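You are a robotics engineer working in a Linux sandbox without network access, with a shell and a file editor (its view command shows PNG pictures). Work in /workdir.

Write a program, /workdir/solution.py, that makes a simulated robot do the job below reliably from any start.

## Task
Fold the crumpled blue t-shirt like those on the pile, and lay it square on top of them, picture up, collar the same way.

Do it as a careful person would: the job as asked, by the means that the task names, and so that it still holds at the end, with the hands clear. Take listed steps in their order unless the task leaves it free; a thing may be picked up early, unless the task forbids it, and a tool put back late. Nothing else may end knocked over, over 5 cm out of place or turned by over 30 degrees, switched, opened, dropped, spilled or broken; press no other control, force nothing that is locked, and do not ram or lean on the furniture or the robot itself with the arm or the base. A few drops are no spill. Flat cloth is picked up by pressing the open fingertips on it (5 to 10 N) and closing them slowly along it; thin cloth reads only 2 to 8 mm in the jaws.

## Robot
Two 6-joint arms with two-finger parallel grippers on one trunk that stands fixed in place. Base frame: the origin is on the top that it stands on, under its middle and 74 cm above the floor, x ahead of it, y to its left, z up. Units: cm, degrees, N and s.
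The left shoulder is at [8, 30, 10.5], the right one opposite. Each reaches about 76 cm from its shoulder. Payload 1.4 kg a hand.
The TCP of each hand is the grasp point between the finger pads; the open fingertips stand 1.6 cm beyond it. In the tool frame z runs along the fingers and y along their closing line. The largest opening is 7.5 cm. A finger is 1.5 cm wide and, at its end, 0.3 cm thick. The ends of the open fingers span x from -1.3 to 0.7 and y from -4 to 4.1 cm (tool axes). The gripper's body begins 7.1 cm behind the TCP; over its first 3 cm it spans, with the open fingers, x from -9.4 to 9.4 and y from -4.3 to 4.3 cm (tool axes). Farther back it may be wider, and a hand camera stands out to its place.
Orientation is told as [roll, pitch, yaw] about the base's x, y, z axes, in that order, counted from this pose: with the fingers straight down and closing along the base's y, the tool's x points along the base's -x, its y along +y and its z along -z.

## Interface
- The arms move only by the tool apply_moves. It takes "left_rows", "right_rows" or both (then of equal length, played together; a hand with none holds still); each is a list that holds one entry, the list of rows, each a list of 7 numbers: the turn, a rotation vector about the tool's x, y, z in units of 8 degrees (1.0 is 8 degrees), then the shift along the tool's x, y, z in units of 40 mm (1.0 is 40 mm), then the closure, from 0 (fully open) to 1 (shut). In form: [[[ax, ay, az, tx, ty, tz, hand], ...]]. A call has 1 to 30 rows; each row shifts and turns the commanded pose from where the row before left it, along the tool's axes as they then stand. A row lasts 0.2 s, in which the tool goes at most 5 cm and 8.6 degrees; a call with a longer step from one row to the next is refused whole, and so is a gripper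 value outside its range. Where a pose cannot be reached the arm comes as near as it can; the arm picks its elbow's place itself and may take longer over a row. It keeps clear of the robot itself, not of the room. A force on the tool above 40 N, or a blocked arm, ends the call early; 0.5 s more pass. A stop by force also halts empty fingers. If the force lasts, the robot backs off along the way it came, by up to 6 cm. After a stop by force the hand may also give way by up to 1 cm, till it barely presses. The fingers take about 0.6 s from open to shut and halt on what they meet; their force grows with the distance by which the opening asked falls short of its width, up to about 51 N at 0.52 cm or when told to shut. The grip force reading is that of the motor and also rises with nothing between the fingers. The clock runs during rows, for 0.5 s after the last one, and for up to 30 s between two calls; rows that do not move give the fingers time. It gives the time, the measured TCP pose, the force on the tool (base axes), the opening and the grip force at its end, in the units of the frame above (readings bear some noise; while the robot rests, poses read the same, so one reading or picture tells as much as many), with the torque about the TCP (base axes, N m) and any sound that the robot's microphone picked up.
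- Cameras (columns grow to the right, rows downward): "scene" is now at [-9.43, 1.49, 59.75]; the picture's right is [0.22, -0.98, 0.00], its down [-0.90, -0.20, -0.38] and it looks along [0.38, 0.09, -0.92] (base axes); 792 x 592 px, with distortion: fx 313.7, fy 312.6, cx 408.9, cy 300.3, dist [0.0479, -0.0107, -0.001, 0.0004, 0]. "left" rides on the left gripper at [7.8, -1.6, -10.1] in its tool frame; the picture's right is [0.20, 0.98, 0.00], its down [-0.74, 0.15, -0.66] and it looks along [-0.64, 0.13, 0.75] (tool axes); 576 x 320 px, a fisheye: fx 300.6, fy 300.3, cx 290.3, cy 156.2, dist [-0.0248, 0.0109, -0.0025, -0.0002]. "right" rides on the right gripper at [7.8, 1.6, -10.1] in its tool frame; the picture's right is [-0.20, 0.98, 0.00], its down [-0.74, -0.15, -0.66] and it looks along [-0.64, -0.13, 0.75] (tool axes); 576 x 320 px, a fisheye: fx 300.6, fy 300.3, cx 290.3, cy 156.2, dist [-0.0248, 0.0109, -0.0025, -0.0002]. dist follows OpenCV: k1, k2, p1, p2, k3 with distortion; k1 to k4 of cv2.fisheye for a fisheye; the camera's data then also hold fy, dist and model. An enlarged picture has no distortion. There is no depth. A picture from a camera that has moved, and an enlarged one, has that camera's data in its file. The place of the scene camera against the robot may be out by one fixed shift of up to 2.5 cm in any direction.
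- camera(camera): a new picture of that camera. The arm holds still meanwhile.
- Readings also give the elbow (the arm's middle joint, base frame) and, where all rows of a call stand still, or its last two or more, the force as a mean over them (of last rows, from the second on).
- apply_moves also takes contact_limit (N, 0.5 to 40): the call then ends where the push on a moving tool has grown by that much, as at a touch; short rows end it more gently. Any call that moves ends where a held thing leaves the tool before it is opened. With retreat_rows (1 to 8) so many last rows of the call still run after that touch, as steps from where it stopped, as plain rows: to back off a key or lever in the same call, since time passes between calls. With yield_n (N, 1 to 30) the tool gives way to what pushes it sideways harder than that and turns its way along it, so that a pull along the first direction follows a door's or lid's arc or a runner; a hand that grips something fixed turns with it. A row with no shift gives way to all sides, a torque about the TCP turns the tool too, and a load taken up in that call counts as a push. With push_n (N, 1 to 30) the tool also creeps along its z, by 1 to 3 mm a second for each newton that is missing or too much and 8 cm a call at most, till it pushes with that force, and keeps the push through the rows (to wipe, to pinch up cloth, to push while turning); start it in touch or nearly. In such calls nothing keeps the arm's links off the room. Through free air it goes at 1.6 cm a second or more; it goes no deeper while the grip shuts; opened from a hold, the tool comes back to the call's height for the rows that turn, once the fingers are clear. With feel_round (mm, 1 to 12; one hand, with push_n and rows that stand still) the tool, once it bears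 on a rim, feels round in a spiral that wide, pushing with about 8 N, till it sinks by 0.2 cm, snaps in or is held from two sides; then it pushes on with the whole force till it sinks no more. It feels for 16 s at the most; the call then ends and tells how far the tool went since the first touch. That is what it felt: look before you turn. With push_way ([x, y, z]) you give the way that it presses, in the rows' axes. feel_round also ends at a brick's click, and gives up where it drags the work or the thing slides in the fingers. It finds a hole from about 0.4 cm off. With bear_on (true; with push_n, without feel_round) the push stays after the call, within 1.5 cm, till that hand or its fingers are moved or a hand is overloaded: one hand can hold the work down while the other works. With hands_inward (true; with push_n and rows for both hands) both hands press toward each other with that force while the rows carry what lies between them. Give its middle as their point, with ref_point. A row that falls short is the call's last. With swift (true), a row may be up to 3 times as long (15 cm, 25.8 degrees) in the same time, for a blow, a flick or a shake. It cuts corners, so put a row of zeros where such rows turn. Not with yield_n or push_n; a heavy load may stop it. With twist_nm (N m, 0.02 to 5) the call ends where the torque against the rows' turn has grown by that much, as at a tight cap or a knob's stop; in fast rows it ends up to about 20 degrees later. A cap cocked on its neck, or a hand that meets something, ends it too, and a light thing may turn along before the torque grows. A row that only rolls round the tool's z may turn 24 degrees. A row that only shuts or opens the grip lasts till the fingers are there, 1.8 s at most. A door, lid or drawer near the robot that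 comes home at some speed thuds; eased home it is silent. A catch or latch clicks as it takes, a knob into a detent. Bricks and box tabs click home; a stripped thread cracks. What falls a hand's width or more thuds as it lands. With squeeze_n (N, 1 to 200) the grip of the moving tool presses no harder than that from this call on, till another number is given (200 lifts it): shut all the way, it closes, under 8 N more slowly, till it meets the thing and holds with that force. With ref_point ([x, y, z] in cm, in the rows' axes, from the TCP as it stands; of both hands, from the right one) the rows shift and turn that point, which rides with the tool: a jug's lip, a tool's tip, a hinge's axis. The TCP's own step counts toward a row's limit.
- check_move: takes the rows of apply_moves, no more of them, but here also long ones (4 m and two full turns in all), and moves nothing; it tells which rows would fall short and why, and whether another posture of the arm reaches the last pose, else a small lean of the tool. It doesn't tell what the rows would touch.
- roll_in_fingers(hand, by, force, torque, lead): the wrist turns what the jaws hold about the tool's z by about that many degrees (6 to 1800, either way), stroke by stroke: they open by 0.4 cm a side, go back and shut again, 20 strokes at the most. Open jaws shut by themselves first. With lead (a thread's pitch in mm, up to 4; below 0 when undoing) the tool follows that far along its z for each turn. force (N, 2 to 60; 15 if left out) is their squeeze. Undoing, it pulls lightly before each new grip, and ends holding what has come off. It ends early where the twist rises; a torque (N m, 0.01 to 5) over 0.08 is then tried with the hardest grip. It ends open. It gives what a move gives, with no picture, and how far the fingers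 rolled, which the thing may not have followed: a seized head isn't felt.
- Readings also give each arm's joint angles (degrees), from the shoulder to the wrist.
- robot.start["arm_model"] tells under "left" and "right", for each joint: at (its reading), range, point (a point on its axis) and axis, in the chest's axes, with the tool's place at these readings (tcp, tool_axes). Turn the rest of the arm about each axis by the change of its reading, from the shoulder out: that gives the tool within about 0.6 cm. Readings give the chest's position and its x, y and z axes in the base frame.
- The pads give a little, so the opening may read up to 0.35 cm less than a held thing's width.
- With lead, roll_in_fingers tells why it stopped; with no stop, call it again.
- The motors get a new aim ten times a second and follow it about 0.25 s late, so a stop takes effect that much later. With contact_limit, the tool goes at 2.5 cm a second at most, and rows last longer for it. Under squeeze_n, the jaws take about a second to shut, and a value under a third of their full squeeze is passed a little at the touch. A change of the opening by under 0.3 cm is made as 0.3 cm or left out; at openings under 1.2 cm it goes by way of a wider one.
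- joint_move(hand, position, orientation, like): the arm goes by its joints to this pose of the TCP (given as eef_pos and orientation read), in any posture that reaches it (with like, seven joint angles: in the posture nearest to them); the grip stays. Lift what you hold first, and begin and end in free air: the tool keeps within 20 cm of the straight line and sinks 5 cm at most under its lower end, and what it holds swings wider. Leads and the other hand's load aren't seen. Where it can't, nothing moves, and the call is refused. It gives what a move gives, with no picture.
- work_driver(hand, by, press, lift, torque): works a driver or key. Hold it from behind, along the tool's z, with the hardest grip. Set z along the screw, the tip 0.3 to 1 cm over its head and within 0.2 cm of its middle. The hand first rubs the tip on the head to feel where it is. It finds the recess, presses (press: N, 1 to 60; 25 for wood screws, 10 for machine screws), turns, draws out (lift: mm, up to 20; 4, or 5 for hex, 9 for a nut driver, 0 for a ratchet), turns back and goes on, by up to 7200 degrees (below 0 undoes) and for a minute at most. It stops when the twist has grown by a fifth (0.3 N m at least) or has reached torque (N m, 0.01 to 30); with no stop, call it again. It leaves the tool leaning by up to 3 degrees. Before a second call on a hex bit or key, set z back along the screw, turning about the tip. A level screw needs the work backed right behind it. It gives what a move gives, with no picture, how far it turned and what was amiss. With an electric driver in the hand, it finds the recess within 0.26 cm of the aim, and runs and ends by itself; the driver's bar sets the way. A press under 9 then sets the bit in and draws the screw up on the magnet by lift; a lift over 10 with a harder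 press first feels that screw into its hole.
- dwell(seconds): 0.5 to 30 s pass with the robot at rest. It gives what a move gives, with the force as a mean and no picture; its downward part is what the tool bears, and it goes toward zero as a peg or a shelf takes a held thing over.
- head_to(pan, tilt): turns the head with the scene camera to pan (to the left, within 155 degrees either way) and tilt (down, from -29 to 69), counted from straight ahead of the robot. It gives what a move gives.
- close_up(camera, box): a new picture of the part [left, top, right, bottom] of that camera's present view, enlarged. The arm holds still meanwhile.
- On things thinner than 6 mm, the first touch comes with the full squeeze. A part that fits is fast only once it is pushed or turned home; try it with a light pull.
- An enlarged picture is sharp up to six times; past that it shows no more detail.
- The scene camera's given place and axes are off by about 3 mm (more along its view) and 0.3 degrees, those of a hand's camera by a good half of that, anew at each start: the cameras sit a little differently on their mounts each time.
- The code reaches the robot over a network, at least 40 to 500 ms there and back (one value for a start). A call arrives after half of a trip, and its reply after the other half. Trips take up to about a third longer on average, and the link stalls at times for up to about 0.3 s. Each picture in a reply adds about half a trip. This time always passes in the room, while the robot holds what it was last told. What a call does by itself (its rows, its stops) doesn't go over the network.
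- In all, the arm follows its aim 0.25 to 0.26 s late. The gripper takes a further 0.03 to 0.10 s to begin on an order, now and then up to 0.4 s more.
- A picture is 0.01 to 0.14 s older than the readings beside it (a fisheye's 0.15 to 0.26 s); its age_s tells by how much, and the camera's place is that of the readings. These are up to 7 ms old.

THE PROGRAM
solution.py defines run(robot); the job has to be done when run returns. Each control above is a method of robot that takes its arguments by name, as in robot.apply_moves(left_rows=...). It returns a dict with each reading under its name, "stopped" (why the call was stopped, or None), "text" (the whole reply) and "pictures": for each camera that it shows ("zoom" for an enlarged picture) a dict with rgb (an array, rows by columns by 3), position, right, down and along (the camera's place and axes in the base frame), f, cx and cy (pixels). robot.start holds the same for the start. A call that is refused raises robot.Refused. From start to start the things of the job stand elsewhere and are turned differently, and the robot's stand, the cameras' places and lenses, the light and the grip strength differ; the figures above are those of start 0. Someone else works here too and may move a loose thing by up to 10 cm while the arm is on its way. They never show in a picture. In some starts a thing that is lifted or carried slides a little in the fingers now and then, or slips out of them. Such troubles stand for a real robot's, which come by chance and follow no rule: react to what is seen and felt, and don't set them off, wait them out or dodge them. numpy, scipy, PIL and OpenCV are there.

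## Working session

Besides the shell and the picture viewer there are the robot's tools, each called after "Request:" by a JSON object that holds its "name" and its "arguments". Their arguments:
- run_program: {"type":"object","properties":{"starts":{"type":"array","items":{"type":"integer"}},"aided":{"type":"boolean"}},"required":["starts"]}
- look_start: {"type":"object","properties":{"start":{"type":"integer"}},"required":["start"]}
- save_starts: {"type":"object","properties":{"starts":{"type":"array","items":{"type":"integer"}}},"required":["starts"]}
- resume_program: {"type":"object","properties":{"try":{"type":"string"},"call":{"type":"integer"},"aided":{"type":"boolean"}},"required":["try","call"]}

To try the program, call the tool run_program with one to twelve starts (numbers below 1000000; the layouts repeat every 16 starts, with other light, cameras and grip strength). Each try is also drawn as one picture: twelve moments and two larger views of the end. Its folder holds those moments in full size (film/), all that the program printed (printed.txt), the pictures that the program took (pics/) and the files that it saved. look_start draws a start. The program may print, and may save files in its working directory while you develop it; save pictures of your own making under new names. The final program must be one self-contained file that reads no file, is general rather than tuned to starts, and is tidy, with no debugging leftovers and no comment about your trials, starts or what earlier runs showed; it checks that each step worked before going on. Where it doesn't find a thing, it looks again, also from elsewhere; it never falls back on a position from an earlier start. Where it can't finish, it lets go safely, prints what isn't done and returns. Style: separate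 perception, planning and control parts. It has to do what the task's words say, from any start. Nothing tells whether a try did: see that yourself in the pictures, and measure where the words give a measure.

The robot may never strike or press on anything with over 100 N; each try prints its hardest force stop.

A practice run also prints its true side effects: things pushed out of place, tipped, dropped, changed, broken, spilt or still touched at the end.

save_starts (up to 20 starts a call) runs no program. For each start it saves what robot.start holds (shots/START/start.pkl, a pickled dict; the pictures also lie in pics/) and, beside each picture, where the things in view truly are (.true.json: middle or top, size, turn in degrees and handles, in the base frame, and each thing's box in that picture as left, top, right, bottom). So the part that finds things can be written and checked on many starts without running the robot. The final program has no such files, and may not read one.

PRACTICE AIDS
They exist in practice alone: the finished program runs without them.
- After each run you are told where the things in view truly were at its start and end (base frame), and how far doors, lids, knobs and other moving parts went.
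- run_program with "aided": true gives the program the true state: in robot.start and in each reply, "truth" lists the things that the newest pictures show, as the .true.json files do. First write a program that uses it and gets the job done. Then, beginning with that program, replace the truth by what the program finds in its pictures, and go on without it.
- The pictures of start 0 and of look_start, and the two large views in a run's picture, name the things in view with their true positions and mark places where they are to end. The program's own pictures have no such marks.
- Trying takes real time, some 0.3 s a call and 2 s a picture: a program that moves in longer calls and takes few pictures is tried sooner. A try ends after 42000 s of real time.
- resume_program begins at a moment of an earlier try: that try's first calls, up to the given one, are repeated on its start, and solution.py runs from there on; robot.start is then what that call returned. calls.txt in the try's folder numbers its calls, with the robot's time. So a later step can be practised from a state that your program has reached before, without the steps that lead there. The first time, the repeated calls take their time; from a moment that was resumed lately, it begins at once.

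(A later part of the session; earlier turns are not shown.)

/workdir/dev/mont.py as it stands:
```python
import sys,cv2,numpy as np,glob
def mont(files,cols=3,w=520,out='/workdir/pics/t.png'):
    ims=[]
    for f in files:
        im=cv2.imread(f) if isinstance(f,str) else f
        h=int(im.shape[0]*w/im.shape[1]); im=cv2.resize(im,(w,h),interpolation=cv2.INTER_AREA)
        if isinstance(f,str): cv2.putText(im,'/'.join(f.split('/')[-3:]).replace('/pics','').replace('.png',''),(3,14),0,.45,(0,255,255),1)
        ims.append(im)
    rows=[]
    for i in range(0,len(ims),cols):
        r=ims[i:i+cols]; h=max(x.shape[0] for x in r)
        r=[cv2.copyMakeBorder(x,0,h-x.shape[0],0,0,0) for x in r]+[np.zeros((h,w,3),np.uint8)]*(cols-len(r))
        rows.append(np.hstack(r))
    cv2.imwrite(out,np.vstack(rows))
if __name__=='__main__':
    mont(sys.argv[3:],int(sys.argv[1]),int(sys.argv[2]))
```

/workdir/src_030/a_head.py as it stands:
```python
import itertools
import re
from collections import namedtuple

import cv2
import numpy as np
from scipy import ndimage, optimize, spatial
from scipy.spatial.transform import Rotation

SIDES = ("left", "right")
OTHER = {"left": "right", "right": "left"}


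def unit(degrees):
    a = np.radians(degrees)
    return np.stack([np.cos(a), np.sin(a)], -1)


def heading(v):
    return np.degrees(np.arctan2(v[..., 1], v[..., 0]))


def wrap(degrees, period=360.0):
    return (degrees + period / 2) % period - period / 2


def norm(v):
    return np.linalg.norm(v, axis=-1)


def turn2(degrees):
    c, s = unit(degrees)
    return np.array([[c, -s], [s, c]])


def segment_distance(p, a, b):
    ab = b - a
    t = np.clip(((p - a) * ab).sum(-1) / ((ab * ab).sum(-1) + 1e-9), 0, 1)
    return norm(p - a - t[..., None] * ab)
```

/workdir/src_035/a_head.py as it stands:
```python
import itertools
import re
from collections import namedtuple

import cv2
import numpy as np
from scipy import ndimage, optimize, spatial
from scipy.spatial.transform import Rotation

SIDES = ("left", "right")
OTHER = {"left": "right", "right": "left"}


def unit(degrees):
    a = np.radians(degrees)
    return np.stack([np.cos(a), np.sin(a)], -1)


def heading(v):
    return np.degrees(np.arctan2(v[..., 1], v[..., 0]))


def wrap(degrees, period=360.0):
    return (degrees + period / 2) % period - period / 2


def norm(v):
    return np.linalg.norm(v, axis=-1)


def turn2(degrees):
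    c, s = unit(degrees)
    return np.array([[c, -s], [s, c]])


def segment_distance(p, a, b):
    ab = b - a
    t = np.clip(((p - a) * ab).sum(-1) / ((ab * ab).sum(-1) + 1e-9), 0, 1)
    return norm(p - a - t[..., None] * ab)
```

View /workdir/pics/t.png

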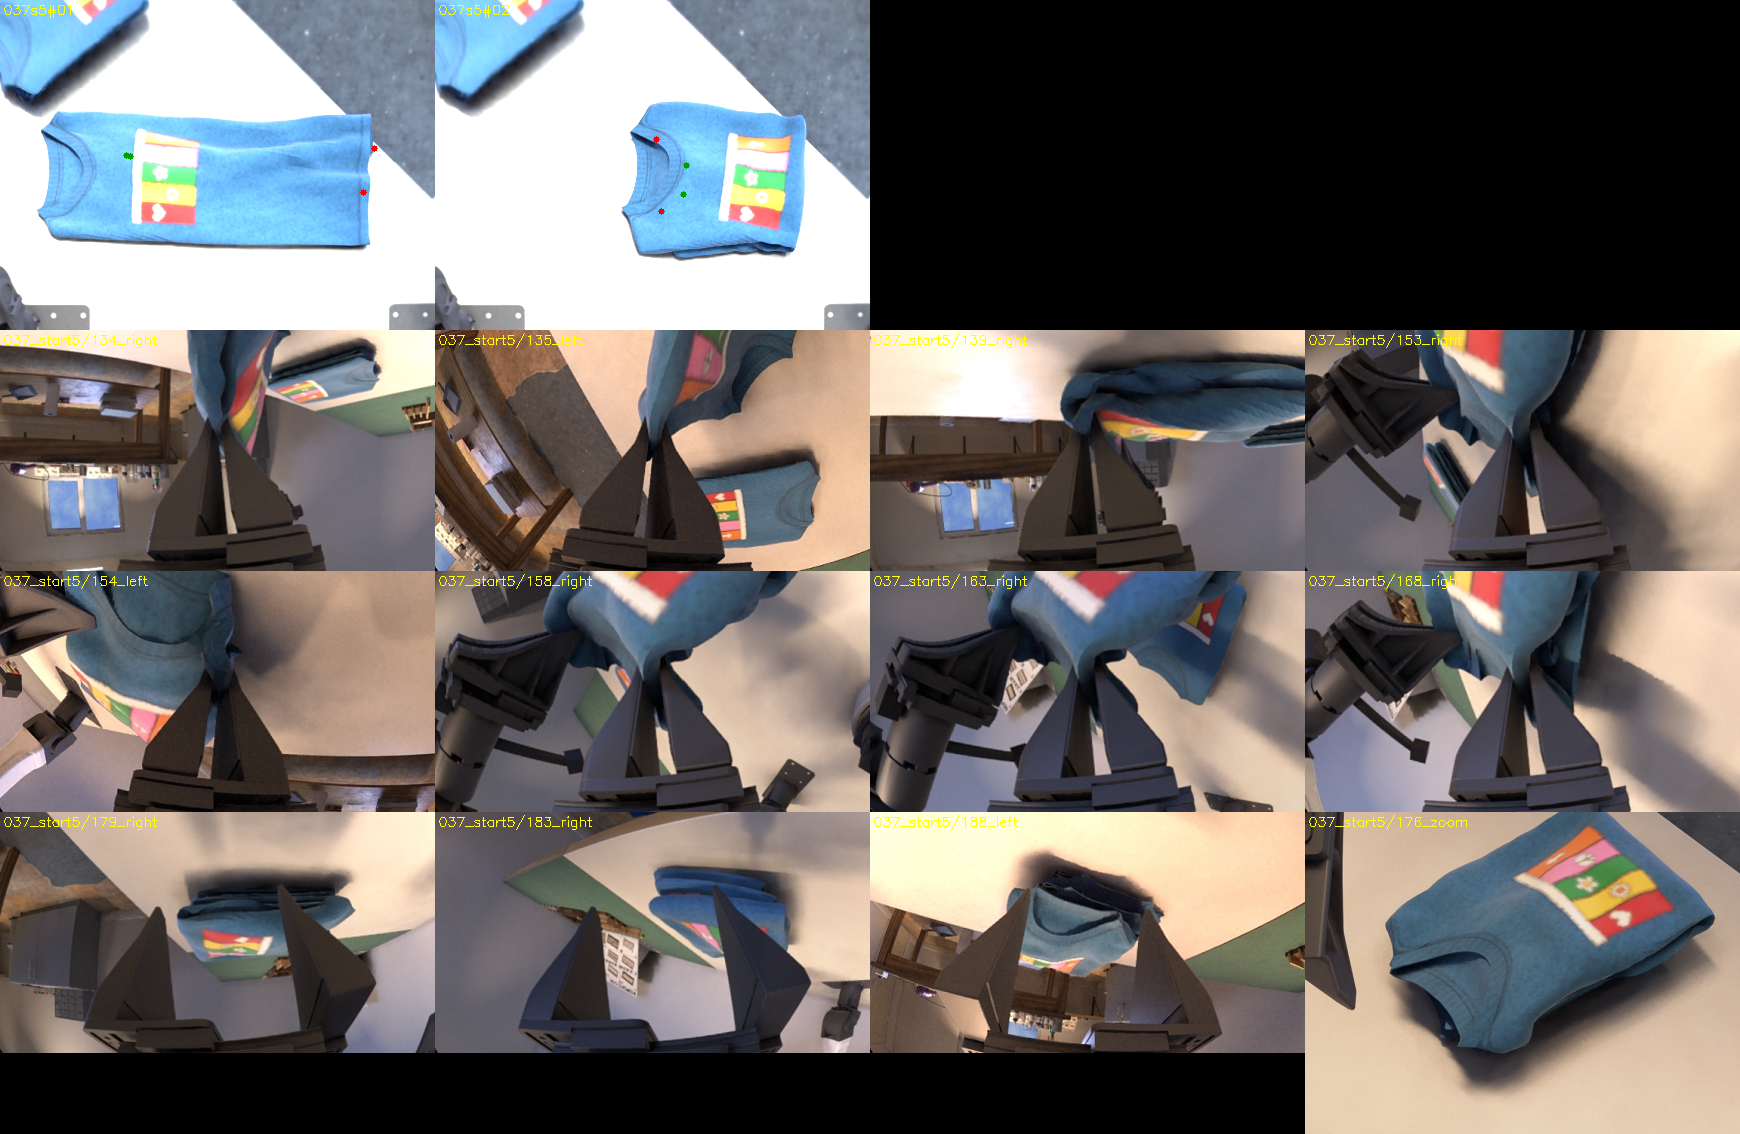

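```bash
cd /workdir; grep -h -E "RESULT|   packet" runs/037_start5/log.txt | sed -E 's/([0-9]\.[0-9])[0-9]+/\1/g' | cut -c1-420; ls runs/037_start5/pics/*zoom.png | xargs -n1 basename | tr '\n' ' '; P=runs/037_start5/pics; python3 dev/mont.py 3 600 $(ls $P/*zoom.png | tail -4 | head -1) $(ls $P/*zoom.png | tail -2) $P/179_right.png $P/183_right.png $P/188_left.png
```

```text
   packet [-9.8 -6.4] [ 9.2 17.3] 1.0 86.8
RESULT corners [[-6.1, 11.1], [-11.2, -11.1], [6.2, -12.6], [7.0, 8.1]] top 8.3 {'name': 'blue t-shirt', 'centre': [46.9, 22.6, 5.6], 'corners': [[34.0, 28.1, 4.6], [46.9, 9.3, 5.5], [59.9, 21.1, 6.4], [45.1, 35.8, 6.2]], 'top_z': 8.3, 'own_corners': [[38.8, 25.7, 5.4], [44.4, 32.7, 4.6], [45.5, 26.5, 5.0], [43.3, 24.6, 5.3]], 'lies_open': 0.2, 'neck': [38.7, 30.7, 4.3]}
117_zoom.png 118_zoom.png 119_zoom.png 120_zoom.png 147_zoom.png 148_zoom.png 174_zoom.png 175_zoom.png 176_zoom.png 
```

View /workdir/pics/t.png

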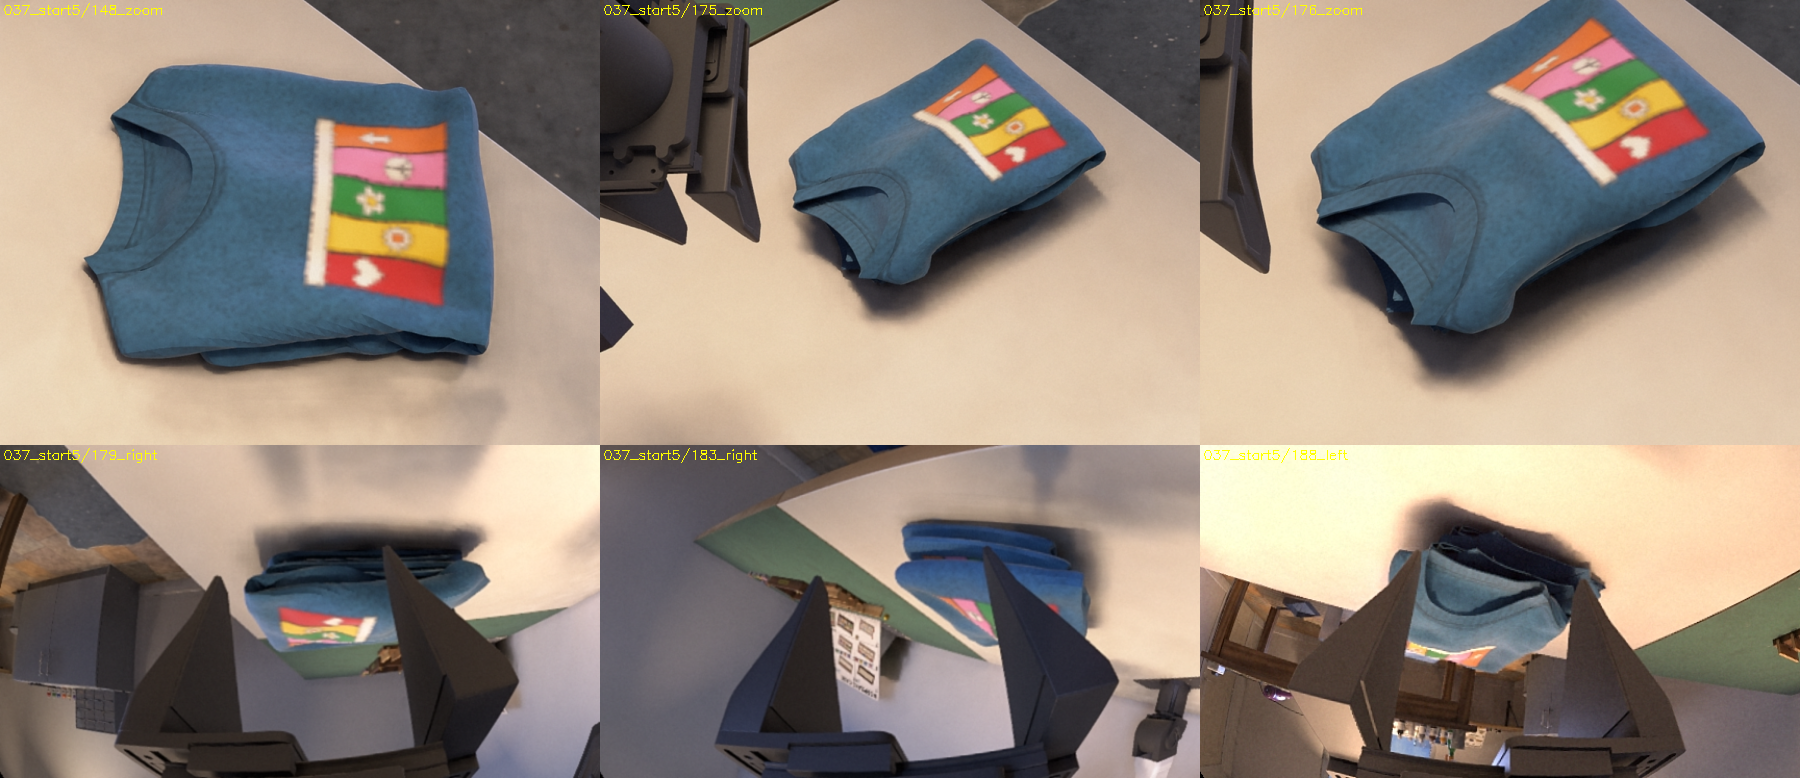

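```bash
cd /workdir; wc -l src/*.py dev/*.py; cat dev/x.py; cat dev/mk.sh; cat dev/devtools.py
```

```text
    41 src/a_head.py
   197 src/b_view.py
   169 src/c_shirt.py
   171 src/d_motion.py
   184 src/d_steps.py
   207 src/e_control.py
   204 src/g_job.py
   120 dev/base.py
    83 dev/devtools.py
    20 dev/e1.py
    11 dev/e10.py
    45 dev/e11.py
     9 dev/e12.py
     6 dev/e13.py
    14 dev/e14.py
     9 dev/e15.py
    13 dev/e16.py
    12 dev/e17.py
    37 dev/e2.py
    29 dev/e3.py
    12 dev/e4.py
     6 dev/e5.py
     8 dev/e6.py
    11 dev/e7.py
     9 dev/e8.py
    14 dev/e9.py
     7 dev/ed.py
    10 dev/fakeroom.py
    30 dev/fitcol.py
    34 dev/fitcol2.py
    35 dev/fitcol3.py
    35 dev/geo.py
    14 dev/heap.py
    16 dev/hemfeat.py
    10 dev/hemnow.py
    26 dev/kin.py
   146 dev/lib.py
   332 dev/lib2.py
    16 dev/lines.py
    37 dev/mock.py
    16 dev/mont.py
    15 dev/per.py
    13 dev/pl.py
     9 dev/res.py
    47 dev/see.py
    13 dev/tv.py
     9 dev/x.py
    27 dev/zoom.py
  2538 total
P.update(stop=("loose", "hem", "apex", "tuck"), vroll=10, away=4,
  roll=[(9, 16.8, 0), (2, 17.2, 0), (-4.5, 15.6, 0), (-10.5, 11, 0), (-14.5, 5.5, 0), (-17, 2.5, 0)],
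  along=5.0, slant=dict(left=22, right=45), widen=1.04,
  clamp=dict(right=[(-1.8, 1.2, 5), (-1.8, 0.3, 5), (-1.6, 0, 5), (-0.6, 0, 5), (0.4, 0, 5), (1.4, 0, 5), (2.2, 0, 5), (2.4, 0, 4), (2.6, 0, 3), (2.8, 0.1, 2), (2.9, 0.2, 1), (3, 0.3, 0), (3, 0.3, 0)],
             left=[(-1.8, 1.2, 6.5), (-1.8, 0.3, 6.5), (-1.6, 0, 6.5), (-1.0, 0, 6.5), (-0.5, 0, 6.5), (0, 0, 6.2), (0.6, 0, 5.3), (1.2, 0, 4.3), (1.8, 0, 3.2), (2.4, 0.1, 2.1), (2.8, 0.2, 1), (3.2, 0.3, 0), (3.2, 0.3, 0)]),
  unclamp=dict(right=[(0, 0, 1.5), (0, 0, 3), (0.5, 0, 4), (2, 0, 4), (3.5, 0.2, 4), (5, 1, 4)], left=[(0.7, 0, 1.5), (1.5, 0, 3), (2.5, 0, 4), (3.2, 0, 4), (4, 0.2, 4), (4.5, 0.5, 4)]),
  lift=[(-3, 10, (15, 45)), (-8, 22, (5, 45))], lay=[(-13, 18.5, (-10, 55)), (-11.5, 14.5, (0, 50)), (-3.5, 5.5, (5, 50)), (0, 1.5, (10, 50))])
def snap(job):
    job.hands.robot.camera(camera="right"); job.hands.robot.camera(camera="left"); job.hands.robot.camera(camera="scene")
#!/bin/bash
# mk.sh limit [extra.py] [try]
cd /workdir/dev
{ cat ../src/a_head.py ../src/b_view.py ../src/c_shirt.py ../src/d_motion.py ../src/d_steps.py ../src/e_control.py ../src/g_job.py devtools.py; echo "STEPS = 40"; echo "LIMIT = $1"
if [ -n "$3" ]; then echo "STATES = {"; cat ../runs/$3/states.txt; echo "}"
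python3 - <<PY
import pickle,numpy as np,glob
n="$3".split('_')[1]
f=sorted(glob.glob('../runs/$3/look01.pkl'))[0]
print("OLD_PILE =", {k:(v.tolist() if isinstance(v,np.ndarray) else float(v)) for k,v in pickle.load(open(f,'rb'))['pile'].items()})
print("OLD_EDGE =", pickle.load(open(f,'rb'))['edge'].tolist())
PY
fi; if [ -n "$2" ]; then cat $2; fi; } > ../solution.py; python3 -m py_compile ../solution.py; date
import time, json, pickle
np.set_printoptions(precision=1, suppress=True, linewidth=220)
T0 = time.time()
def log(*a):
    with open("log.txt", "a") as f: print(*a, file=f)
def truth(h):
    t = h.reading.get('truth')
    if t:
        t = t['things'] if isinstance(t, dict) else t
        x = [x for x in t if x['name'] == 'blue t-shirt']
        if x: h.sh = x[0]
    return getattr(h, 'sh', None)
def trace(h):
    import traceback
    a = h.reading
    names = [f.name for f in traceback.extract_stack()[:-2] if f.filename.endswith('solution.py')][-2:]
    L = f"[{'>'.join(names)}] t={a['t']} w={time.time()-T0:.0f} " + (f"STOP {a['stopped']} " if a['stopped'] else "")
    for k in SIDES:
        L += f"| {k[0]} {h.position(k)} e{h.position(k) - h.pose[k][:3]} a{h.pose[k][3:6].round().astype(int)} F{a[k + '_force'][2]} w{a[k + '_gripper_width']} "
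    x = truth(h)
    if x: L += f"\n      H{x['own_corners'][:2]} S{x['own_corners'][2:]} N{x['neck']} open {x['lies_open']} top {x['top_z']}".replace(", ", ",")
    log(L)
    extra = [l for l in a["text"].split("\n") if not l.startswith(("t:", "left_", "right_", "chest", "head pan", "left joints allow", "right joints allow"))]
    if any(extra): log("   TEXT", extra, a.get("left_joint angles"), a.get("right_joint angles"))
    with open("states.txt", "a") as f: print(repr(str(a["t"])), ":", {k: h.pose[k].round(4).tolist() for k in SIDES}, ",", file=f)
def audit(h, paths):
    n = len(next(iter(paths.values())))
    tr = h.planner.trouble({k: paths.get(k, np.tile(h.pose[k], (n, 1))) for k in SIDES})
    if tr.max() > 0.6: log(f"   audit trouble {tr.max():.1f} at row {tr.argmax()} of {n}")
def restore(job):
    h = job.hands; st = globals().get("STATES", {})
    ts = [t for t in st if float(t) <= h.reading.get("t", 0) + 1e-6]
    if ts:
        t = max(ts, key=float)
        for k in SIDES:
            h.pose[k] = np.array(st[t][k])
            if globals().get("OLD_TCP"): h.pose[k][:3] += TIP * tool_axes(h.pose[k][3:6])[:, 2]
        log("state restored", t)
    if "OLD_PILE" in globals():
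        old = Pile.__new__(Pile); old.__dict__.update({k: np.array(v) if isinstance(v, list) else v for k, v in OLD_PILE.items()})
        globals()["find_pile"] = lambda view: old
        init = Table.__init__
        def patched(self, picture): init(self, picture); self.edge = np.array(OLD_EDGE)
        Table.__init__ = patched
    shoot = job.eye.shoot
    def spy(low, high):
        job.last = getattr(job, 'last', [])[-1:] + [(shoot(low, high), low, high)]; return job.last[-1][0]
    job.eye.shoot = spy
COUNT = [0]
class Done(Exception): pass
run0 = run
def run(robot):
    try: run0(robot)
    except Done: pass
def keep(job, sight):
    job.sight = sight; COUNT[0] += 1
    pickle.dump(dict(pics=job.last, white=job.room.table.white, edge=job.room.table.edge, pile=vars(job.room.pile), truth=truth(job.hands), t=job.hands.reading['t'], ends=getattr(job, 'ends', None)), open(f"look{COUNT[0]:02d}.pkl", "wb"))
def mark(job, label, grasps, sight=None):
    log("==", COUNT[0], label, {k: (np.asarray(g[0]), np.asarray(g[1])) for k, g in grasps.items()}, "t", job.hands.reading['t'])
    if label in P.get("stop", ()): raise Done()
    with open("marks.txt", "a") as f: print(json.dumps([COUNT[0], label, {k: [*map(float, g[0]), *map(float, g[1])] for k, g in grasps.items()}]), file=f)
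def enough(job): return job.hands.reading['t'] - job.hands.robot.start.get('t', 0) > LIMIT

def snap(job):
    if P.get("snap", 1):
        xy = (job.hands.pose["left"][:2] + job.hands.pose["right"][:2]) / 2
        job.hands.robot.camera(camera="scene")
P = dict(near=6.8, far=8.0, slack=(14, 11, 24), topen=4.0, tstretch=0.8, tuck1=[(29, 33), (24, 21.5), (7.5, 4.5), (4, 2.0), (0.5, 1.2)], tuck2=[(14, 15.5), (6.5, 4.6), (3, 2.0), (-1.0, 1.2)], inset=2.2, rlean=42, llean=-10, open=7.0, lift=22, carry=[(12, 22)], lay=[(11.5, 20), (8.5, 16.5), (-6, 4.2), (-8.8, 3.2)], vlift=14, vcarry=16, vlay=11, release=3.0, stretch=0.8, snap=0)

def inspect(job):
    h, pile = job.hands, job.room.pile
    u, v = pile.axes.T
    t = truth(h)
    if t: log("RESULT corners", ((np.array(t["corners"])[:, :2] - pile.centre) @ pile.axes).tolist(), "top", t["top_z"], t)
    job.eye.shoot(pile.centre - 15, pile.centre + 15)
    if not P.get("inspect", 1): return
    try:
        h.move({"right": [goal(pile.centre - 19 * u - 4 * v, 9, (pile.up - 90, 35, 0), 7.5)]}); h.robot.camera(camera="right")
        h.move({"right": [goal(pile.centre - 22 * v - 6 * u, 12, (pile.up - 30, 25, 0))]}); h.robot.camera(camera="right")
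        h.park(["right"])
        h.move({"left": [goal(pile.centre + 19 * v - 2 * u, 10, (pile.up - 175, 25, 0), 7.5)]}); h.robot.camera(camera="left")
        h.park(["left"])
    except Setback as e: log("inspect", e)
```

```bash
cd /workdir; cat src/a_head.py src/b_view.py
```

```text
import itertools
import re
from collections import namedtuple

import cv2
import numpy as np
from scipy import ndimage, optimize, spatial
from scipy.spatial.transform import Rotation

SIDES = ("left", "right")
OTHER = {"left": "right", "right": "left"}


def unit(degrees):
    a = np.radians(degrees)
    return np.stack([np.cos(a), np.sin(a)], -1)


def heading(v):
    return np.degrees(np.arctan2(v[..., 1], v[..., 0]))


def wrap(degrees, period=360.0):
    return (degrees + period / 2) % period - period / 2


def norm(v):
    return np.linalg.norm(v, axis=-1)


def turn2(degrees):
    c, s = unit(degrees)
    return np.array([[c, -s], [s, c]])


def segment_distance(p, a, b):
    ab = b - a
    t = np.clip(((p - a) * ab).sum(-1) / ((ab * ab).sum(-1) + 1e-9), 0, 1)
    return norm(p - a - t[..., None] * ab)


# ======================================================================
# Perception: pictures, table and pile
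# ======================================================================

PRINT_SIZE = np.array([12.4, 8.3])
PRINT_HUES = ((355, 12), (47, 12), (135, 30), (322, 18), (21, 12))
FOLDED_HEIGHT = 2.1
ROUNDED_EDGE = 1.0


def project(picture, points):
    offset = points - picture["position"]
    depth = np.maximum(offset @ picture["along"], 1e-3)
    return np.stack([picture["cx"] + picture["f"] * (offset @ picture["right"]) / depth,
                     picture["cy"] + picture["f"] * (offset @ picture["down"]) / depth], -1)


def raised(xy, z):
    return np.concatenate([xy, np.full(np.shape(xy)[:-1] + (1,), z)], -1)


def sample(image, index):
    return ndimage.map_coordinates(image, np.moveaxis(index, -1, 0), order=1, mode="nearest")


def disc(radius):
    return cv2.getStructuringElement(cv2.MORPH_ELLIPSE, (2 * max(1, round(radius)) + 1,) * 2)


def morph(mask, operation, radius):
    return cv2.morphologyEx(mask.astype(np.uint8), operation, disc(radius)) > 0


def blobs(mask, least):
    """The connected parts of a mask that have so many pixels, the largest first."""
    labels, _ = ndimage.label(mask)
    sizes = np.bincount(labels.ravel())
    return [labels == k for k in np.argsort(-sizes) if k and sizes[k] >= least]


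def camera_shift(picture):
    """The error of the camera's given place, from the inner ends of the arms' foot plates."""
    grey = cv2.GaussianBlur(np.log(picture["rgb"].mean(2).astype(np.float32) + 20), (0, 0), 1.2)
    along, across = np.linspace(20.8, 24.5, 6), np.linspace(3.5, 8.5, 12)
    edge = [(2.5, y, 0.0, -1, 0) for y in along] + [(9.5, y, 0.4, 1, 0) for y in along] + [(x, 20.0, 0.0, 0, -1) for x in across]
    edge = np.vstack([edge, np.array(edge) * [1, -1, 1, 1, -1]])
    points, normals = edge[:, :3], raised(edge[:, 3:], 0.0)

    def contrast(shift, reach):
        outer, inner = (sample(grey, project(picture, points + k * reach * normals - shift[..., None, :])[..., ::-1]) for k in (1, -1))
        return np.minimum(outer - inner, 1.0).mean(-1)

    best = np.zeros(3)
    for span, reach in ((3.6, 0.35), (0.6, 0.1)):
        steps = np.linspace(-span, span, 25)
        shifts = best + np.stack(np.meshgrid(steps, steps, steps), -1).reshape(-1, 3)
        best = shifts[contrast(shifts, reach).argmax()]
    return best if contrast(best, 0.3) > 0.4 else None


def rectify(picture, low, high, scale, z):
    """The picture as if taken from straight above the level z: the places of its pixels and their colours."""
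    xy = np.asarray(low, float) + np.moveaxis(np.indices((np.subtract(high, low) * scale).astype(int)), 0, -1) / scale
    pixels = project(picture, raised(xy, z)).astype(np.float32)
    smooth = cv2.GaussianBlur(picture["rgb"].astype(np.float32), (0, 0), 0.7)
    return xy, cv2.remap(smooth, pixels[..., 0], pixels[..., 1], cv2.INTER_LINEAR)


class Table:
    """The colour of the table's top and its free edge."""

    LOW, HIGH = np.array([15.0, -40.0]), np.array([75.0, 38.0])

    def __init__(self, picture):
        xy, rgb = rectify(picture, self.LOW, self.HIGH, 4, 0.0)
        near = norm(xy - [15, 0]) < 22
        light = rgb.sum(-1) >= 0.72 * np.percentile(rgb[near].sum(-1), 95)
        self.white = np.median(rgb[near & light], 0)
        colour = rgb / self.white
        bare = morph((colour.min(-1) > 0.8 * colour.max(-1)) & (colour.max(-1) > 0.55), cv2.MORPH_OPEN, 4)
        points = np.vstack([xy[part] for part in blobs(bare, 100) if (part & near).any()])
        hull = spatial.ConvexHull(points)
        ends = points[hull.simplices]
        border = ((ends < self.LOW + 0.5).all(1) | (ends > self.HIGH - 0.8).all(1)).any(1)
        self.edge = hull.equations[np.argmax(norm(ends[:, 0] - ends[:, 1]) / (1 + 100 * border))]

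    def margin(self, xy):
        """How far inside of the free edge these places are."""
        return -(xy @ self.edge[:2] + self.edge[2])


class TopView:
    """Colours, against the table's own, as seen from straight above. The first index runs along x, the second along y."""

    def __init__(self, picture, table, low, high, scale, z):
        self.low, self.scale, self.z, self.eye = np.array(low, float), scale, z, picture["position"]
        self.xy, rgb = rectify(picture, low, high, scale, z)
        self.colour = (rgb / table.white).astype(np.float32)
        self.hue, self.saturation, self.value = np.moveaxis(cv2.cvtColor(self.colour, cv2.COLOR_RGB2HSV), -1, 0)
        red, green, blue = np.moveaxis(cv2.GaussianBlur(self.colour, (0, 0), 0.08 * scale), -1, 0)
        self.blue = morph((blue > 1.58 * red + 0.005) & (green > 1.22 * red) & (blue > 1.12 * green), cv2.MORPH_OPEN, 0.2 * scale)
        dyed = (self.saturation > 0.3) & (self.value > 0.25) & ~self.blue & (table.margin(self.xy) > 0.5)
        self.dyed = morph(dyed & (ndimage.distance_transform_edt(~self.blue) < 6 * scale), cv2.MORPH_OPEN, 0.3 * scale)
        bar = morph(self.dyed, cv2.MORPH_DILATE, 2 * scale) & morph(self.blue | self.dyed, cv2.MORPH_CLOSE, 1.2 * scale)
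        self.cloth = ndimage.binary_fill_holes(self.blue | self.dyed | bar)

    def at(self, image, xy):
        return sample(image.astype(np.float32), (xy - self.low) * self.scale)

    def on_level(self, xy, z):
        """Where the things that show at xy stand, if they are at the height z."""
        return self.eye[:2] + (xy - self.eye[:2]) * (self.eye[2] - z) / (self.eye[2] - self.z)

    def patches(self, mask, area):
        return blobs(mask, area * self.scale ** 2)


class Print:
    """What shows of the picture on a shirt: five stripes, red at the left as the collar points up."""

    def __init__(self, view, cloth):
        stripes = [cloth & ~view.blue & (view.saturation > 0.25) & (view.value > 0.25) & (np.abs(wrap(view.hue - hue)) < reach)
                   for hue, reach in PRINT_HUES]
        stripes = [morph(stripe, cv2.MORPH_OPEN, 0.2 * view.scale) for stripe in stripes]
        self.stripes = {k: view.xy[s].mean(0) for k, s in enumerate(stripes) if s.sum() > 1.5 * view.scale ** 2}
        self.up = self.centre = None
        self.whole = False
        if len(self.stripes) < 2:
            return
        self.up = float(heading(np.polyfit(list(self.stripes), np.array(list(self.stripes.values())), 1)[0])) + 90
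        patch = blobs(morph(cloth & ~view.blue, cv2.MORPH_OPEN, 0.4 * view.scale), 0)
        if not patch:
            return
        points = view.xy[max(patch, key=lambda part: (part & np.any(stripes, 0)).sum())]
        self.centre, self.area = points.mean(0), len(points) / view.scale ** 2
        self.whole = len(self.stripes) >= 4 and self.area > 0.76 * PRINT_SIZE.prod()
        if self.whole:
            self.up += min(np.arange(-10, 10, 0.25), key=lambda a: self.extent(points, self.up + a).prod())
        self.size = self.extent(points, self.up)

    @staticmethod
    def extent(points, up):
        return np.ptp(np.percentile(points @ turn2(up - 90), [2, 98], axis=0), axis=0) / 0.96


class Pile:
    """The stack of folded shirts: the middle of its top, its size and height, and the heading of its collar."""

    def __init__(self, view, cloth, picture):
        self.up, self.axes = picture.up, turn2(picture.up - 90)
        rise = view.z + (view.eye[2] - view.z) * (1 - PRINT_SIZE[0] / picture.size[0])
        self.height = FOLDED_HEIGHT * max(1, round(rise / FOLDED_HEIGHT))
        foot, top = (view.on_level(view.xy[cloth], z) @ self.axes for z in (0.5, self.height - 0.7))
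        low = np.maximum(*(np.percentile(points, 0.3, axis=0) for points in (foot, top)))
        high = np.minimum(*(np.percentile(points, 99.7, axis=0) for points in (foot, top)))
        self.print_centre = view.on_level(picture.centre, self.height)
        middle = (low + high) / 2
        middle[0] = (middle[0] + self.print_centre @ self.axes[:, 0]) / 2
        self.centre, self.size = self.axes @ middle, high - low + 2 * ROUNDED_EDGE
        self.shadow = spatial.ConvexHull(view.on_level(view.xy[cloth], 0.0)).equations

    def distance(self, xy):
        """How far outside of the pile's foot these places are."""
        beyond = np.abs((xy - self.centre) @ self.axes) - self.size / 2
        return norm(np.maximum(beyond, 0)) + np.minimum(beyond.max(-1), 0)

    def hides(self, xy, reach):
        """Whether the pile shows at these places of the table's top, or within reach of them."""
        return (xy @ self.shadow[:, :2].T + self.shadow[:, 2]).max(-1) < reach


def find_pile(view):
    """The small patch of cloth that shows its whole print."""
    for cloth in view.patches(view.cloth, 250):
        picture = Print(view, cloth)
        if picture.whole:
            pile = Pile(view, cloth, picture)
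            if pile.size.max() < 27 and pile.size[0] < 0.92 * pile.size[1]:
                return pile
    return None


class Room:
    """What the arms have to keep clear of. A wall is reckoned with behind the table."""

    TABLE_DEPTH = 75.0

    def __init__(self):
        self.table = self.pile = None

    def floor(self, xy):
        if self.pile is None:
            return np.zeros(np.shape(xy)[:-1])
        return self.pile.height * np.clip(1 - self.pile.distance(xy) / 1.5, 0, 1)

    def wall_distance(self, xy):
        return self.TABLE_DEPTH - (self.table.margin(xy) if self.table else 0 * xy[..., 0])
```

```bash
cd /workdir; cat src/c_shirt.py
```

```text
# ======================================================================
# Perception: the shirt
# ======================================================================

# The flat shirt, measured from the middle of its print: across (toward the orange stripe) and toward the collar.
HALF_WIDTH = 16.0
SIDE_EDGE = 15.0
HEM_LEVEL = -26.0
NECK_HALF = 4.9
NECK_LEVEL = 16.9
WAIST_LEVEL = -6.5
HEM_INSET = 2.4

Strip = namedtuple("Strip", "waist up width")
Packet = namedtuple("Packet", "centre up size")


class Outline:
    """The closed edge of a patch of cloth, counter-clockwise in even steps, with its corners and stitched stretches."""

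    STEP = 0.25

    def __init__(self, view, cloth):
        contour = max(cv2.findContours(cloth.astype(np.uint8), cv2.RETR_EXTERNAL, cv2.CHAIN_APPROX_NONE)[0], key=len)
        raw = ndimage.gaussian_filter1d(view.low + contour[:, 0, ::-1] / view.scale, 1.5, axis=0, mode="wrap")
        if cv2.contourArea(raw.astype(np.float32), oriented=True) < 0:
            raw = raw[::-1]
        length = np.r_[0, np.cumsum(norm(np.diff(raw, axis=0)))]
        self.points = np.stack([np.interp(np.arange(0, length[-1], self.STEP), length, column) for column in raw.T], 1)
        self.inward = unit(heading(self.ahead(0.75) - self.ahead(-0.75)) + 90)
        self.stitch = self.stitching(view)

    def ahead(self, distance):
        return np.roll(self.points, -round(distance / self.STEP), 0)

    def bend(self, reach):
        """By how many degrees the edge turns at each point, between the points so far before and after it."""
        return wrap(heading(self.ahead(reach) - self.points) - heading(self.points - self.ahead(-reach)))

    def stitching(self, view):
        """How much darker a thin line is, that runs beside the edge as the seam of a hem does."""
        depths = np.arange(0.5, 2.5, 0.1)
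        shade = np.log(view.at(view.colour[..., 1:].mean(-1), self.points[:, None] + depths[:, None] * self.inward[:, None]) + 0.02)
        shade = ndimage.gaussian_filter(shade, (2.0, 0.7), mode=("wrap", "nearest"))
        line = np.minimum(shade[:, :-8], shade[:, 8:]) - shade[:, 4:-4]
        return ndimage.gaussian_filter1d(np.clip(line.max(1), 0, 0.12), 4, mode="wrap")

    def corners(self):
        bend = self.bend(2.0)
        return np.nonzero((bend > 40) & (bend == ndimage.maximum_filter1d(bend, 13, mode="wrap")))[0]


class Sight:
    """The shirt as it lies on the table."""

    def __init__(self, view, cloth, room):
        self.view, self.cloth, self.outline, self.print = view, cloth, Outline(view, cloth), Print(view, cloth)
        points = self.outline.points
        self.free = (room.table.margin(points) > 1.0) & ~room.pile.hides(points, 1.6)
        self.area, self.centre = cloth.sum() / view.scale ** 2, view.xy[cloth].mean(0)

    def inside(self, index, depth):
        """The place on the cloth that lies so deep behind this point of the outline."""
        near = self.view.xy[self.cloth & (norm(self.view.xy - self.outline.points[index]) < depth + 1.5)]
        way = near.mean(0) - self.outline.points[index]
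        return self.outline.points[index] + depth * way / norm(way)

    def hem(self):
        """The two ends, counter-clockwise, of a straight edge with square corners that is stitched or lies below the print."""
        outline, best, most = self.outline, None, 0.47
        for first, last in itertools.permutations(outline.corners(), 2):
            stretch = (first + np.arange((last - first) % len(outline.points) + 1)) % len(outline.points)
            ends = outline.points[[first, last]]
            chord, inward = norm(ends[1] - ends[0]), heading(ends[1] - ends[0]) + 90
            if not (26 < chord < 2 * HALF_WIDTH + 2.5 and len(stretch) * outline.STEP < 1.085 * chord and self.free[stretch].all()):
                continue
            flanks = heading(np.array([outline.ahead(-3.5)[first], outline.ahead(3.5)[last]]) - ends)
            if np.abs(wrap(flanks - inward)).max() > 28 or np.abs((outline.points[stretch] - ends[0]) @ unit(inward)).max() > 3.6:
                continue
            evidence = np.minimum(outline.stitch[stretch] / 0.035, 1).mean()
            if self.print.centre is not None:
                askew, aside = abs(wrap(self.print.up - inward)), abs((self.print.centre - ends.mean(0)) @ unit(inward - 90))
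                evidence += 1 if askew < 15 and aside < 4 else -1 if askew > 45 else 0
            if evidence > most:
                best, most = ends, evidence
        return best


class Figure:
    """A shirt that lies face up, measured in the frame of its print: across (toward the orange stripe) and toward the collar."""

    def __init__(self, sight):
        self.sight, self.origin, self.up = sight, sight.print.centre, sight.print.up
        self.near = self.far = None
        folds = [self.edge(facing, across, (HEM_LEVEL + 2, 10)) for facing, across in ((180, (-12.5, -6)), (0, (6, 12.5)))]
        folds = [fold for fold in itertools.takewhile(lambda fold: len(fold) > 90, folds)]
        if folds:
            self.up -= np.degrees(np.arctan(np.mean([np.polyfit(fold[:, 1], fold[:, 0], 1)[0] for fold in folds])))
            self.near = np.median(self.edge(180, (-13.5, -5), (HEM_LEVEL + 2, 10))[:, 0])
        if len(folds) == 2:
            self.far = np.median(self.edge(0, (5, 13.5), (HEM_LEVEL + 2, 10))[:, 0])

    def points(self):
        return (self.sight.outline.points - self.origin) @ turn2(self.up - 90)

    def place(self, across, along):
        return self.origin + turn2(self.up - 90) @ [across, along]

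    def edge(self, facing, across, along):
        """The free points of the outline in a window that face this way (0: to the orange side)."""
        points, outward = self.points(), heading(-self.sight.outline.inward) - self.up + 90
        inside = ((points > [across[0], along[0]]) & (points < [across[1], along[1]])).all(1)
        return points[inside & self.sight.free & (np.abs(wrap(outward - facing)) < 50)]

    def neck(self, sign):
        """The sharp corner at one side of the collar (sign 1: the orange side), or where the print says it should be."""
        points, expected = self.points(), np.array([sign * NECK_HALF, NECK_LEVEL])
        away = np.abs(points - expected)
        merit = np.where(self.sight.free & (away[:, 0] < 4.5), self.sight.outline.bend(1.25) - away @ [3, 12], 0)
        return points[merit.argmax()] if merit.max() > 12 else expected

    def line(self, sign, half):
        """The ends of the fold line at the hem and at the shoulder, so far from the cloth's middle; None if it lies badly."""
        side = self.edge(90 - 90 * sign, sorted([sign * 10.5, sign * 20]), (HEM_LEVEL + 2, -2))
        if len(side) < 20:
            return None
        side = side[side[:, 1] < side[:, 1].min() + 10]
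        across = sign * (np.percentile(sign * side[:, 0], 75) - SIDE_EDGE + half)
        hem = self.edge(-90, (across - 5, across + 3), (HEM_LEVEL - 3, HEM_LEVEL + 3))
        if len(hem) < 8:
            return None
        shoulder = self.neck(sign) + [sign * (half - NECK_HALF), -2.2 - 0.35 * (half - NECK_HALF)]
        return self.place(across, np.median(hem[:, 1]) + HEM_INSET), self.place(*shoulder)

    def fold_line(self):
        """The line along which the next side is to be folded under: first the red one, then the orange one."""
        if self.near is None:
            return self.line(-1, P["near"])
        return self.line(1, P["far"]) if self.far is None and self.points()[:, 0].min() > self.near - 3.5 else None

    def strip(self, width):
        """The waist, heading and width of a shirt whose sides are both neatly folded under; else None."""
        if self.far is None:
            return None
        points, middle = self.points(), (self.near + self.far) / 2
        hem, neck = np.median(points[(points[:, 1] < -15) & (np.abs(points[:, 0] - middle) < 6), 1]), points[:, 1].max()
        sticking_out = max(points[:, 0].max() - self.far, self.near - points[:, 0].min(), hem - points[:, 1].min())
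        log("   strip", np.array([self.near, self.far, hem, neck, sticking_out]))  # DEV
        if abs(self.far - self.near - width) > 2.5 or abs(middle) > 2 or sticking_out > 2 or abs(neck - hem - NECK_LEVEL + HEM_LEVEL) > 3:
            return None
        return Strip(self.place(middle, WAIST_LEVEL), self.up, self.far - self.near)

    def packet(self, size):
        """The middle, heading and size of a shirt that is folded neatly to about this size; else None."""
        near, far = (self.edge(facing, across, (WAIST_LEVEL + 1, 11)) for facing, across in ((180, (-12.5, -5)), (0, (5, 13))))
        fold = self.edge(-90, (-6, 6), (WAIST_LEVEL - 4, WAIST_LEVEL + 4))
        if min(len(near), len(far), len(fold)) < 30:
            return None
        askew = np.arctan(np.mean([np.polyfit(side[:, 1], side[:, 0], 1)[0] for side in (near, far)]))
        self.up -= np.degrees(askew)
        near, far, fold = (points @ turn2(np.degrees(askew)).T for points in (near, far, fold))
        points = self.points()
        low, high = np.array([np.median(near[:, 0]), np.median(fold[:, 1])]), np.array([np.median(far[:, 0]), points[:, 1].max()])
        sticking_out = np.r_[low - points.min(0), points.max(0) - high].max()
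        log("   packet", low, high, sticking_out, self.up)  # DEV
        high[0] -= 0.5
        if np.abs(high - low - size).max() > 3.5 or sticking_out > 2.5:
            return None
        return Packet(self.place(*(low + high) / 2), self.up, high - low)
```

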